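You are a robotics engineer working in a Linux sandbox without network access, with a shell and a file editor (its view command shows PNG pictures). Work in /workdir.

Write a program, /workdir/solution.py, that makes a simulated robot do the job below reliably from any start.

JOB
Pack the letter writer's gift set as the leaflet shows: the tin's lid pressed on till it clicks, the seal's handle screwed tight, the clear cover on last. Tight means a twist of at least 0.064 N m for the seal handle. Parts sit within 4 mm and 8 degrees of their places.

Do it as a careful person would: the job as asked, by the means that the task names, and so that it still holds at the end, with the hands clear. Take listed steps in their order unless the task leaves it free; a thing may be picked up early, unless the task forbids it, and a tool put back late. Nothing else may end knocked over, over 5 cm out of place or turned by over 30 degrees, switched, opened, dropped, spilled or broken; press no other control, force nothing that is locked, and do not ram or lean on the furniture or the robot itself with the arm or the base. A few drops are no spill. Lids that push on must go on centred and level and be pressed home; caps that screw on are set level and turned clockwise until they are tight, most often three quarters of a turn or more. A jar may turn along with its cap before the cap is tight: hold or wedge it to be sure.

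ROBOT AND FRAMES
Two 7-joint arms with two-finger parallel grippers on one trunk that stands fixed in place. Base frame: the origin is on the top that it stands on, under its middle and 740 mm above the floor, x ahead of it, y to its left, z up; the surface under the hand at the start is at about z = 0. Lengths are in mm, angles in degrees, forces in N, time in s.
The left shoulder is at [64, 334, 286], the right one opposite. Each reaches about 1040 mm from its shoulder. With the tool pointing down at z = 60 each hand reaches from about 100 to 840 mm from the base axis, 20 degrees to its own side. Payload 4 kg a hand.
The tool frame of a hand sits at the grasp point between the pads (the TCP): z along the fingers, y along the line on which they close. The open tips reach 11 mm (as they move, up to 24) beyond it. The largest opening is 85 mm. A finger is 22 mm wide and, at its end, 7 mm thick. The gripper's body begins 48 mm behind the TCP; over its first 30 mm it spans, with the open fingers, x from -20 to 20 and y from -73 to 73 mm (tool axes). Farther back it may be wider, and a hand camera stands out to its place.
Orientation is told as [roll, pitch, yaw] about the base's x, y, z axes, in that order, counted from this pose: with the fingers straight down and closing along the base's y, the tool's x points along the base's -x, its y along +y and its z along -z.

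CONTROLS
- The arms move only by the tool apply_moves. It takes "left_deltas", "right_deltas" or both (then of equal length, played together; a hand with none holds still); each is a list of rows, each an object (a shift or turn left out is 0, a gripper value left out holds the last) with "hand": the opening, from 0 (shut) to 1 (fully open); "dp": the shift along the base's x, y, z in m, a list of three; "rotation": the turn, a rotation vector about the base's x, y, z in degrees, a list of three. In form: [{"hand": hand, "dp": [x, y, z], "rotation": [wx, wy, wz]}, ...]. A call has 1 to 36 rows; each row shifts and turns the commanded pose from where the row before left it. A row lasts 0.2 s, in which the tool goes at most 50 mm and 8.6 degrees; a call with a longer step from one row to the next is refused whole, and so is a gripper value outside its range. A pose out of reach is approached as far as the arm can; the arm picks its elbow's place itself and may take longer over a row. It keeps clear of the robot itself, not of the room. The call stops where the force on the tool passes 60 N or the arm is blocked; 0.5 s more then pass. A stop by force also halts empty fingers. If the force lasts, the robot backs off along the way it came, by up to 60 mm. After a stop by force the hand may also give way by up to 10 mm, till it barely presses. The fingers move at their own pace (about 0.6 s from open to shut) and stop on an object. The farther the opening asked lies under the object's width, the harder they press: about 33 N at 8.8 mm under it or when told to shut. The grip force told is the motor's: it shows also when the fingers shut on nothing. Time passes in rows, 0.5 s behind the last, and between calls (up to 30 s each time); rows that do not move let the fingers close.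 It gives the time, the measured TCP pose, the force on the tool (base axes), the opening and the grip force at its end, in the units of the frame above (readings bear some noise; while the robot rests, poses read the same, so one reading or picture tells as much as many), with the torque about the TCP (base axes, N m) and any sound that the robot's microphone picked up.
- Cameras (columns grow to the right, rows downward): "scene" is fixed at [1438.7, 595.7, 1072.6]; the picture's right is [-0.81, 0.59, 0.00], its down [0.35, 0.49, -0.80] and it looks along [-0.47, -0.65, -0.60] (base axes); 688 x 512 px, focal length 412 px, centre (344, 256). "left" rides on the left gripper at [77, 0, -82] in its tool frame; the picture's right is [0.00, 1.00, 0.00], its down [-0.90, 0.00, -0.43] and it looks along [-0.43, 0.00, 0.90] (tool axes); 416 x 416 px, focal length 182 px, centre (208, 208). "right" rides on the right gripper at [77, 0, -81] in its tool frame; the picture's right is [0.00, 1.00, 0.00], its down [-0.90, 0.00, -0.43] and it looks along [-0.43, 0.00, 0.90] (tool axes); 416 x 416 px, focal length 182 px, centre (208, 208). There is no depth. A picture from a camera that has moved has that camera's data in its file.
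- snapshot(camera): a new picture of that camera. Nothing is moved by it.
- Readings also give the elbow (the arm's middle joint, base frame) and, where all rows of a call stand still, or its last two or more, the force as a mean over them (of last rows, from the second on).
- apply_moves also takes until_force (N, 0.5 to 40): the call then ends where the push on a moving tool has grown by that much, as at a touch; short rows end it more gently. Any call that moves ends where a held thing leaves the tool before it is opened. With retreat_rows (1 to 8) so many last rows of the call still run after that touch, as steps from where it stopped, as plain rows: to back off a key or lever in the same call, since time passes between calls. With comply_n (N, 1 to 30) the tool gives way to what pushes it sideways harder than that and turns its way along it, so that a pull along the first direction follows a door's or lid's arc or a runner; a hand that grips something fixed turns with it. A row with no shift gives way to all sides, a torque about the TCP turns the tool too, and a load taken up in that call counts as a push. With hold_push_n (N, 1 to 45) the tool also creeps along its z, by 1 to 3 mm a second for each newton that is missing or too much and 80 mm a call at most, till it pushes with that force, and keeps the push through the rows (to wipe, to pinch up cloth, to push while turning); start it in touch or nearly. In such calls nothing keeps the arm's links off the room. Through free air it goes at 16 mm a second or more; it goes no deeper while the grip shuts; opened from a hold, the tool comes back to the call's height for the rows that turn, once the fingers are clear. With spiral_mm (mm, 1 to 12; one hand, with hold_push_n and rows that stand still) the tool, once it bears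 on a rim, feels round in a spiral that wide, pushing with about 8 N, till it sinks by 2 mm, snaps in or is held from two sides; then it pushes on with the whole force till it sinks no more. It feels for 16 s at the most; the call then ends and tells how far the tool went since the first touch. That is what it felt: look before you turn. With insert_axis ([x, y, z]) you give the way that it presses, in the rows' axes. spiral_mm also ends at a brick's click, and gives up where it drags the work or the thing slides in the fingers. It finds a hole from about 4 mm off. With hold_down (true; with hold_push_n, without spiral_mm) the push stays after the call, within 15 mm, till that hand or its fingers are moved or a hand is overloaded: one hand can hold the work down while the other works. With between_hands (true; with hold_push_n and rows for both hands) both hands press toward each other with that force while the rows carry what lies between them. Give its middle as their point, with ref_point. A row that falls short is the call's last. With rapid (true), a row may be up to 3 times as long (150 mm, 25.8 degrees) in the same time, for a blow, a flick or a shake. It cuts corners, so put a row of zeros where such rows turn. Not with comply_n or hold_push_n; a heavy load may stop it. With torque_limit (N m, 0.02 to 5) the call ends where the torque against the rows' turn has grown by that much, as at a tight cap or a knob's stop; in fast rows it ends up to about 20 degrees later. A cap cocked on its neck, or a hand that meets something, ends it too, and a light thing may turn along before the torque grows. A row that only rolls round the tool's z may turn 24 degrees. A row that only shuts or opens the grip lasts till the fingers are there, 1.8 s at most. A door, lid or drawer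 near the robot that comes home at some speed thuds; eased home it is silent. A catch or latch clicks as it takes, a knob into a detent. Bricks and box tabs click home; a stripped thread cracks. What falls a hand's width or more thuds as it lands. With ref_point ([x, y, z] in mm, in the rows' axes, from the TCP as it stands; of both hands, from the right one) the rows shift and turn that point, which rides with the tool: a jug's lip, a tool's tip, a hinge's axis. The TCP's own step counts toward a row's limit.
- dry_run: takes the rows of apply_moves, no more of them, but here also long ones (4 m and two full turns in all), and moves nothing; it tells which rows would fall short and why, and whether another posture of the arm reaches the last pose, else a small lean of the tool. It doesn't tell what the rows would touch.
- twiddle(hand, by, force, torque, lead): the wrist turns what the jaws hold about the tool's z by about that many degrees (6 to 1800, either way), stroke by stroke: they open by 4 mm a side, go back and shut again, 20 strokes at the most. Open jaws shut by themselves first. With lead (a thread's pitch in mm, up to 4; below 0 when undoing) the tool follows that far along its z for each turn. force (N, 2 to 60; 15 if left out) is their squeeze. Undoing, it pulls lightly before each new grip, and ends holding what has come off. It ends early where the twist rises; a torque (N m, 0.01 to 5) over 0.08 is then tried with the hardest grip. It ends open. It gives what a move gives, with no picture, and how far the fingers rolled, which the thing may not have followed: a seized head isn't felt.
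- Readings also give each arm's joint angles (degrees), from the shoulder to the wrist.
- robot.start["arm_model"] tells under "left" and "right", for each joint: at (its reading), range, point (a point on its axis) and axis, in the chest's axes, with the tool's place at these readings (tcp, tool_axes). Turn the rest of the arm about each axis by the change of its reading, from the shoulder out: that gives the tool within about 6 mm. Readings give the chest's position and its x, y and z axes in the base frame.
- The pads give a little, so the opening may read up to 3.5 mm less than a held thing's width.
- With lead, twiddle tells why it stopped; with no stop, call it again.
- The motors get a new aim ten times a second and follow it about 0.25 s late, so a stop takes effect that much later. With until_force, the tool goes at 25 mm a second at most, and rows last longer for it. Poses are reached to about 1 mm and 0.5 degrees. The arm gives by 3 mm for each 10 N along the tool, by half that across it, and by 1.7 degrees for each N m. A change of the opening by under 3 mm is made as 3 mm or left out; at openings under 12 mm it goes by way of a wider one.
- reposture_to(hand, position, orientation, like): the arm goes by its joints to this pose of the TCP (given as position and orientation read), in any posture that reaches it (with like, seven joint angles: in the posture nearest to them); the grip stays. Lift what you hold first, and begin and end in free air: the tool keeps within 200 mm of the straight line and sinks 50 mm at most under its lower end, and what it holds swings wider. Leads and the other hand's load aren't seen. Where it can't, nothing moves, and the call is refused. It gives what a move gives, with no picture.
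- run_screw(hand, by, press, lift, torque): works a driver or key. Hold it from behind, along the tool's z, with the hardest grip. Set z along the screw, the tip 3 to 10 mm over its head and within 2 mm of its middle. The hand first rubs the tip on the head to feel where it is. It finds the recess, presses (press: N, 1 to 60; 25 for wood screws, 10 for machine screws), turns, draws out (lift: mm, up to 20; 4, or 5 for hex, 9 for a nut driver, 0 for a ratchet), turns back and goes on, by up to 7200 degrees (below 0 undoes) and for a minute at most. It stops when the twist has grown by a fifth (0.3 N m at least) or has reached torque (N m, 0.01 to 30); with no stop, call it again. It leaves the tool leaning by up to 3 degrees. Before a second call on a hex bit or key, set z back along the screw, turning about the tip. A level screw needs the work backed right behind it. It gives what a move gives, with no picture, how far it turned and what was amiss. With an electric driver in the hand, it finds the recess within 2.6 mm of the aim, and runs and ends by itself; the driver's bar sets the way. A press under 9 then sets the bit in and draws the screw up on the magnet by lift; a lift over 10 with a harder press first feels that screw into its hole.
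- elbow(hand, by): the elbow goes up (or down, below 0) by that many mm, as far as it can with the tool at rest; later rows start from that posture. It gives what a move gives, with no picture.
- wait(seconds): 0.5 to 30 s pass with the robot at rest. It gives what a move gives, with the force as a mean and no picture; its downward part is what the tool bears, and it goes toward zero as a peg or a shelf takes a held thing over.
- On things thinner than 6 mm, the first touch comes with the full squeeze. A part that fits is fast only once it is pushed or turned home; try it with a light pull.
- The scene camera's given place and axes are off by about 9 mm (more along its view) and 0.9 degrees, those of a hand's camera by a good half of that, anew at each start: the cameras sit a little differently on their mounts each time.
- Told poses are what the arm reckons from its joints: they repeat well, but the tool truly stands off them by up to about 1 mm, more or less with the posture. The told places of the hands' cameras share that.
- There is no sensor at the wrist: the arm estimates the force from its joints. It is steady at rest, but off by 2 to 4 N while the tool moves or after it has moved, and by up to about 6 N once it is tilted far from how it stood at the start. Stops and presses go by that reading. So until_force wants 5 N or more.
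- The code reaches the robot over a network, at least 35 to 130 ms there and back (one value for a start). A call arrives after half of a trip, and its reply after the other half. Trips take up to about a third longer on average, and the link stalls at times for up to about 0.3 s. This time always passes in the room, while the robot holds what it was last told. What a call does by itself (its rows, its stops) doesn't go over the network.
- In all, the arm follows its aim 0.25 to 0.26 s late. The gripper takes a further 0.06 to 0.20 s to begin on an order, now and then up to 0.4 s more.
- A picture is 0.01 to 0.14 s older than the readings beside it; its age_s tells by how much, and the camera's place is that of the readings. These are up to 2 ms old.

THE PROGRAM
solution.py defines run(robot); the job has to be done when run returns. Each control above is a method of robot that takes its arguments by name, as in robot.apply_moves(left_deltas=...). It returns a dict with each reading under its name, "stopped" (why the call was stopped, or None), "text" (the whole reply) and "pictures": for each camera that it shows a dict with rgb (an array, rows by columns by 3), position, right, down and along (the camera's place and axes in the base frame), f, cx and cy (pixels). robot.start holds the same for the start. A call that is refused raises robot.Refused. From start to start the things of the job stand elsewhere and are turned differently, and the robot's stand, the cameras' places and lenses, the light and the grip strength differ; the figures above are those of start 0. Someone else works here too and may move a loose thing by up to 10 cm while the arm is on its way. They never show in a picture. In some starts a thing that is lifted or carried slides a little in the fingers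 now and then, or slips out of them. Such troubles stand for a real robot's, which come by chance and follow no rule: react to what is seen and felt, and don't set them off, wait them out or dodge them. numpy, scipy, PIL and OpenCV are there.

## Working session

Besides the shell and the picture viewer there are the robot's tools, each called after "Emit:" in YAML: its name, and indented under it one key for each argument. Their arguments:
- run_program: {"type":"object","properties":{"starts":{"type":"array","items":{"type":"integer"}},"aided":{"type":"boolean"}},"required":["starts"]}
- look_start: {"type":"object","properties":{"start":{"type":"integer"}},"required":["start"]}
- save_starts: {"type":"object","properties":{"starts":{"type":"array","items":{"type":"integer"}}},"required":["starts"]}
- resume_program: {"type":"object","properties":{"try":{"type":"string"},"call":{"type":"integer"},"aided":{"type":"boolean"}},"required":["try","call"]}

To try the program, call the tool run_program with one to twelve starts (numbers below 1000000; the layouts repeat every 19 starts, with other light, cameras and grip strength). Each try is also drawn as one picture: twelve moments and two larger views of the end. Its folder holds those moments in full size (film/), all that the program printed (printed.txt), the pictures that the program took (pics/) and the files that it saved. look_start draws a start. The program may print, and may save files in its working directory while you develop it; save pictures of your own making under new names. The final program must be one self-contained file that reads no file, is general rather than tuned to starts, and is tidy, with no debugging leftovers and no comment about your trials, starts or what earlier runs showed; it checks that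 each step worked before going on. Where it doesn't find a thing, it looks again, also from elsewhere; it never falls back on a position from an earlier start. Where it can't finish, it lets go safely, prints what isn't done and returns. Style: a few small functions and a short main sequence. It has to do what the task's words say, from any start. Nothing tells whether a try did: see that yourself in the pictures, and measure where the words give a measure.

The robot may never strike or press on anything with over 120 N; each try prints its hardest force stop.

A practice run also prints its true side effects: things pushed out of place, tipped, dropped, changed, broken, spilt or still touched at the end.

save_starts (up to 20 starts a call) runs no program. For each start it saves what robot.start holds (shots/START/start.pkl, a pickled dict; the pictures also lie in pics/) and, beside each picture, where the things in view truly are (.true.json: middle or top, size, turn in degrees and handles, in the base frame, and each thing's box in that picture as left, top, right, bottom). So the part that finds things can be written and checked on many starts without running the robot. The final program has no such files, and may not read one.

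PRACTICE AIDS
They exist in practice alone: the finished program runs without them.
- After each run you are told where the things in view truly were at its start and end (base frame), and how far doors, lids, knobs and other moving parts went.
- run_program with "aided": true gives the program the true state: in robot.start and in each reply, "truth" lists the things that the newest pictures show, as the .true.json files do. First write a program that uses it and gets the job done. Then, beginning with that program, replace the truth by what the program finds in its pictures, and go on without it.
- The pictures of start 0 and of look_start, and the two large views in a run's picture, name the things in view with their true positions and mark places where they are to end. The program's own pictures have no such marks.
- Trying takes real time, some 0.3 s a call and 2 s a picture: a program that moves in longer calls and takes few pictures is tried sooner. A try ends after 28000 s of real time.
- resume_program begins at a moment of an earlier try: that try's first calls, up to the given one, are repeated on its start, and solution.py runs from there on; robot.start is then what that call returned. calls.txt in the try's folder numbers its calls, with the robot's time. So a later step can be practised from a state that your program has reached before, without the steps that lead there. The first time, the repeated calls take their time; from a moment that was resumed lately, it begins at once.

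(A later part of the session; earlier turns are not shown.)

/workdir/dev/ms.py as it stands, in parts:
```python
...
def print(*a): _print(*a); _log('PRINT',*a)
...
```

View /workdir/runs/044_start146/film.png

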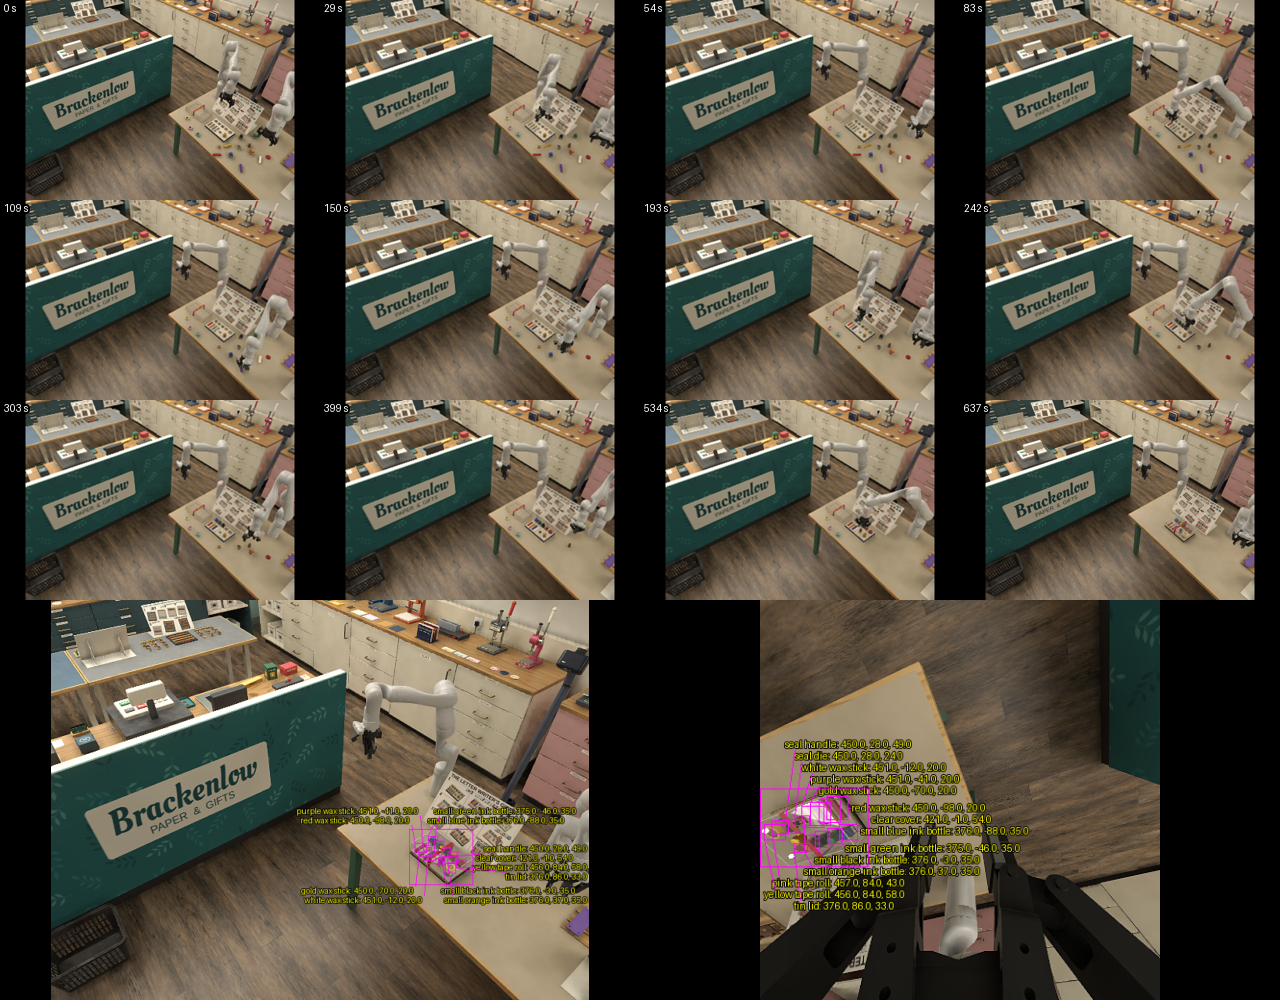

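```bash
cd /workdir; for d in runs/044_start14*; do echo $d; ls $d; cat $d/printed.txt; grep -n -i -E "twiddle|click|crack|thud" $d/calls.txt | cut -c1-260; done; grep -n -i "twiddle" -B25 -A25 solution.py | sed -n 1,120p
```

```text
runs/044_start144
calls.txt
film
film.png
pics
printed.txt
solution.py
The gift set is packed.
292:292 410.9 s twiddle
293:293 435.8 s twiddle
runs/044_start145
calls.txt
film
film.png
pics
printed.txt
solution.py
red wax stick: it is no longer there
The gift set is packed.
331:331 469.7 s twiddle
332:332 494.9 s twiddle
runs/044_start146
calls.txt
film
film.png
pics
printed.txt
solution.py
orange ink bottle: it does not go in
The gift set is packed.
351:351 507.1 s twiddle
352:352 532.1 s twiddle
1446-        hand.move(at_height(hand.aim, above))
1447-    raise Trouble("it does not go in")
1448-
1449-
1450-def set_down(bench, hand, target):
1451-    """Stands the held part at a pose and lets go."""
1452-    carry(bench, hand, target)
1453-    hand.feel(shifted(target, z=-4) @ inv(hand.load.hold))
1454-    part = hand.load.part
1455-    let_go(bench, hand)
1456-    part.pose = target
1457-
1458-
1459-def let_go(bench, hand):
1460-    """Opens the fingers a little and lifts them clear."""
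1461-    hand.load = None
1462-    if hand.jaws < hand.opening + 3:
1463-        hand.grip(hand.opening + 6)
1464-    hand.move(Terrain(bench).hover(hand, shifted(hand.aim, z=15)))
1465-
1466-
1467-def screw_tight(hand):
1468-    """Turns the held handle until the twist is well past tight; a stop before the thread's end is tried again."""
1469-    hand.load, turned, was_tight = None, 0.0, False
1470-    for _ in range(5):
1471:        text = hand.call("twiddle", hand=hand.side, by=1440, force=15, torque=0.1, lead=1.0)["text"]
1472-        hand.aim, hand.jaws = hand.pose, hand.opening
1473-        rolled, tight = float(re.search(r"rolled: ([-\d.]+)", text)[1]), "rose to the torque" in text
1474-        turned += rolled
1475-        if tight and (turned > THREAD or was_tight and rolled < 20):
1476-            return
1477-        was_tight = tight
1478-    raise Trouble("it does not get tight")
1479-
1480-
1481-def press_home(bench, hand, lid):
1482-    """Presses on the lid's middle with the shut fingertips, harder and harder, until it clicks."""
1483-    hand.grip(0)
1484-    middle = apply(bench.place(lid), [0, 0, lid.shape.size[2] + tip_reach(0)])
1485-    top = frame(*middle, tool_angles(hand.aim)[0]) @ DOWN
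1486-    hand.move(shifted(top, z=10))
1487-    hand.feel(shifted(top, z=-6))
1488-    for force in (20, 32, 45):
1489-        hand.play([hand.aim] * 10, hold_push_n=force)
1490-        if hand.clicked:
1491-            break
1492-    hand.play([shifted(hand.aim, z=40)])
1493-    hand.aim = hand.pose
1494-    if not hand.clicked:
1495-        raise Trouble("it does not click")
1496-
```

```bash
cd /workdir; sed -n 1,110p solution.py; grep -n "no longer there" -B22 -A6 solution.py
```

```text
"""Packs the letter writer's gift set as its leaflet shows.

Lengths are in mm, angles in degrees; a pose is a 4x4 matrix in the base frame.
The tray's frame has x toward its front (away from the leaflet) and its origin on the table.
"""
import itertools
import re
from contextlib import suppress
from dataclasses import dataclass, field, replace
from functools import cache, cached_property

import cv2
import numpy as np
from scipy.ndimage import maximum_filter1d
from scipy.spatial.transform import Rotation


# ---------------------------------------------------------------- geometry

def frame(x=0.0, y=0.0, z=0.0, yaw=0.0, pitch=0.0, roll=0.0):
    pose = np.eye(4)
    pose[:3, :3] = Rotation.from_euler("xyz", [roll, pitch, yaw], degrees=True).as_matrix()
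    pose[:3, 3] = x, y, z
    return pose


DOWN = np.diag([-1.0, 1.0, -1.0, 1.0])
inv = np.linalg.inv


def apply(pose, points):
    return np.asarray(points, float) @ pose[:3, :3].T + pose[:3, 3]


def shifted(pose, x=0.0, y=0.0, z=0.0):
    return frame(x, y, z) @ pose


def at_height(pose, z):
    return shifted(pose, z=z - pose[2, 3])


def nudged(pose, change):
    """The pose after a shift and a turn (rotation vector) in its own axes."""
    step = np.eye(4)
    step[:3, :3] = Rotation.from_rotvec(change[3:6], degrees=True).as_matrix()
    step[:3, 3] = change[:3]
    return pose @ step


def wrap(angle):
    return (angle + 180.0) % 360.0 - 180.0


def heading(vector):
    return np.degrees(np.arctan2(vector[1], vector[0]))


def gap(a, b):
    return np.linalg.norm(a[:2, 3] - b[:2, 3])


def tilt(pose):
    return np.degrees(np.arccos(np.clip(pose[2, 2], -1.0, 1.0)))


def tool_angles(pose):
    """Yaw, pitch and roll of a tool pose, as the robot tells them."""
    x, y, z = (pose @ DOWN)[:3, :3].T
    return np.array([heading(x), -np.degrees(np.arcsin(np.clip(x[2], -1.0, 1.0))), heading([z[2], y[2]])])


def between(start, goal, share):
    """The pose that lies a share of the way from start to goal."""
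    change = inv(start) @ goal
    return nudged(start, share * np.r_[change[:3, 3], Rotation.from_matrix(change[:3, :3]).as_rotvec(degrees=True)])


def unit(vectors):
    return vectors / np.maximum(np.linalg.norm(vectors, axis=-1, keepdims=True), 1e-9)


def ring(radius, z, count=24):
    angle = np.arange(count) * 2 * np.pi / count
    return np.c_[radius * np.cos(angle), radius * np.sin(angle), np.full(count, float(z))]


def lathe(*profile):
    """Corner points of a convex turned solid, given as (radius, height) pairs."""
    return np.vstack([ring(radius, z) for radius, z in profile])


def block(length, width, height, bevel=0.0):
    """Corner points of a box with rounded edges that stands on z = 0."""
    signs = np.array(list(itertools.product((-1, 1), repeat=3)))
    ball = np.array([v for v in itertools.product((0, 1), repeat=3) if any(v)], float)
    ball *= bevel / np.linalg.norm(ball, axis=1, keepdims=True)
    corner = np.array([length, width, height]) / 2 - bevel + ball
    return np.unique((signs[:, None] * corner).reshape(-1, 3), axis=0) + [0, 0, height / 2]


def lattice(*axes):
    return np.stack(np.meshgrid(*axes, indexing="ij"), -1).reshape(-1, len(axes)).astype(float)


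def solve(misses, start, tolerance, stiffness, rounds=3):
    """Robust least squares; stiffness draws each unknown toward zero."""
    values, stiffness = np.array(start, float), np.square(stiffness) * np.ones(len(start))
    for _ in range(rounds):
        miss = misses(values)
1397-THREAD = 1000.0     # degrees that the handle turns, at least, before it is tight
1398-NUDGES = (0, 0), (1, 0), (-1, 0), (0, 1), (0, -1), (2, 0), (-2, 0)
1399-
1400-
1401-def is_still_there(bench, hand, part):
1402-    """Whether a new picture from where the hand is agrees with the part's pose."""
1403-    sight = Sight(bench, hand.look(), part)
1404-    pose = fit_part([sight], part.pose, RESTING if part.is_settled() else PLUMB)
1405-    across = np.linalg.norm(np.cross(part.middle(pose) - part.middle(), unit(part.middle() - sight.view.eye)))
1406-    if sight.shown(pose) < 0.4:
1407-        return True
1408-    return across < 5 and gap(pose, part.pose) < 15 and sight.likeness(pose, marked=False) > 0.4
1409-
1410-
1411-def pick(bench, plan):
1412-    """Takes the part, making sure that it is still there and that the fingers have it."""
1413-    part, hand = plan.part, plan.hand
1414-    hand.jaws = plan.span + 10
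1415-    tips = apply(plan.grasp, finger_points(plan.width))[:, 2].min()
1416-    travel(bench, hand, shifted(plan.grasp, z=np.vstack(part.solids())[:, 2].max() + 8 - tips))
1417-    if not hand.overexposed and not is_still_there(bench, hand, part):
1418-        part.lose()
1419:        raise Trouble("it is no longer there")
1420-    if hand.feel(plan.grasp) > 3:
1421-        raise Trouble("something is in the fingers' way")
1422-    hand.grip(plan.width - 9)
1423-    if not plan.width - 5 < hand.opening < plan.span + 3:
1424-        raise Trouble("the fingers missed it")
1425-    hold = plan.hold.copy()
```

```bash
cd /workdir; cat > /tmp/chk.py <<'E'
import numpy as np
names="blue green black orange red gold purple white teal pink yellow tin die lid handle".split()
R={144:((439,-127,135),[(469,-221,-45),(440,-191,45),(410,-162,-45),(381,-132,45),(529,-177,-45),(509,-155,135),(489,-135,135),(468,-113,134),(405,-42,0),(405,-42,0),(405,-43,0),(347,-98,0),(441,-87,43),(347,-98,0),(441,-87,0)]),
145:((419,-98,86),[(370,-185,177),(372,-143,87),(373,-101,177),(376,-57,177),(444,-199,-93),(446,-169,87),(447,-140,-93),(448,-111,-93),(458,-16,0),(459,-16,0),(459,-16,0),(379,-11,0),(451,-72,175),(379,-11,0),(451,-72,0)]),
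146:((421,-1,90),[(376,-88,0),(375,-46,180),(376,-3,90),(376,37,180),(450,-98,-90),(450,-70,90),(451,-41,90),(451,-12,90),(456,84,0),(457,84,0),(456,84,0),(376,86,0),(450,28,-3),(376,86,0),(450,28,0)])}
for i,n in enumerate(names):
    s=n.ljust(7)
    for k,(c,p) in R.items():
        a=np.radians(c[2]);d=np.array(p[i][:2])-c[:2]
        u=d@[np.cos(a),np.sin(a)];v=d@[-np.sin(a),np.cos(a)]
        t=(p[i][2]-c[2]+45)%90-45 if (i<8 or n=='die') else 0
        s+=f" | {u:7.1f} {v:6.1f} {t:3d}"
    print(s)
E
python3 /tmp/chk.py
```

```text
blue    |   -87.7   45.3   0 |   -90.2   42.8   1 |   -87.0   45.0   0
green   |   -46.0   44.5   0 |   -48.2   43.7   1 |   -45.0   46.0   0
black   |    -4.2   45.3   0 |    -6.2   45.7   1 |    -2.0   45.0   0
orange  |    37.5   44.5   0 |    37.9   45.8   1 |    38.0   45.0   0
red     |   -99.0  -28.3   0 |   -99.0  -32.0   1 |   -97.0  -29.0   0
gold    |   -69.3  -29.7   0 |   -68.9  -31.9   1 |   -69.0  -29.0   0
purple  |   -41.0  -29.7   0 |   -39.9  -30.9   1 |   -40.0  -30.0   0
white   |   -10.6  -30.4  -1 |   -10.9  -29.8   1 |   -11.0  -30.0   0
teal    |    84.1  -36.1   0 |    84.5  -33.2   0 |    85.0  -35.0   0
pink    |    84.1  -36.1   0 |    84.6  -34.2   0 |    85.0  -36.0   0
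yellow  |    83.4  -35.4   0 |    84.6  -34.2   0 |    85.0  -35.0   0
tin     |    85.6   44.5   0 |    84.0   46.0   0 |    87.0   45.0   0
die     |    26.9  -29.7  -2 |    28.2  -30.1  -1 |    29.0  -29.0  -3
lid     |    85.6   44.5   0 |    84.0   46.0   0 |    87.0   45.0   0
handle  |    26.9  -29.7   0 |    28.2  -30.1   0 |    29.0  -29.0   0
```

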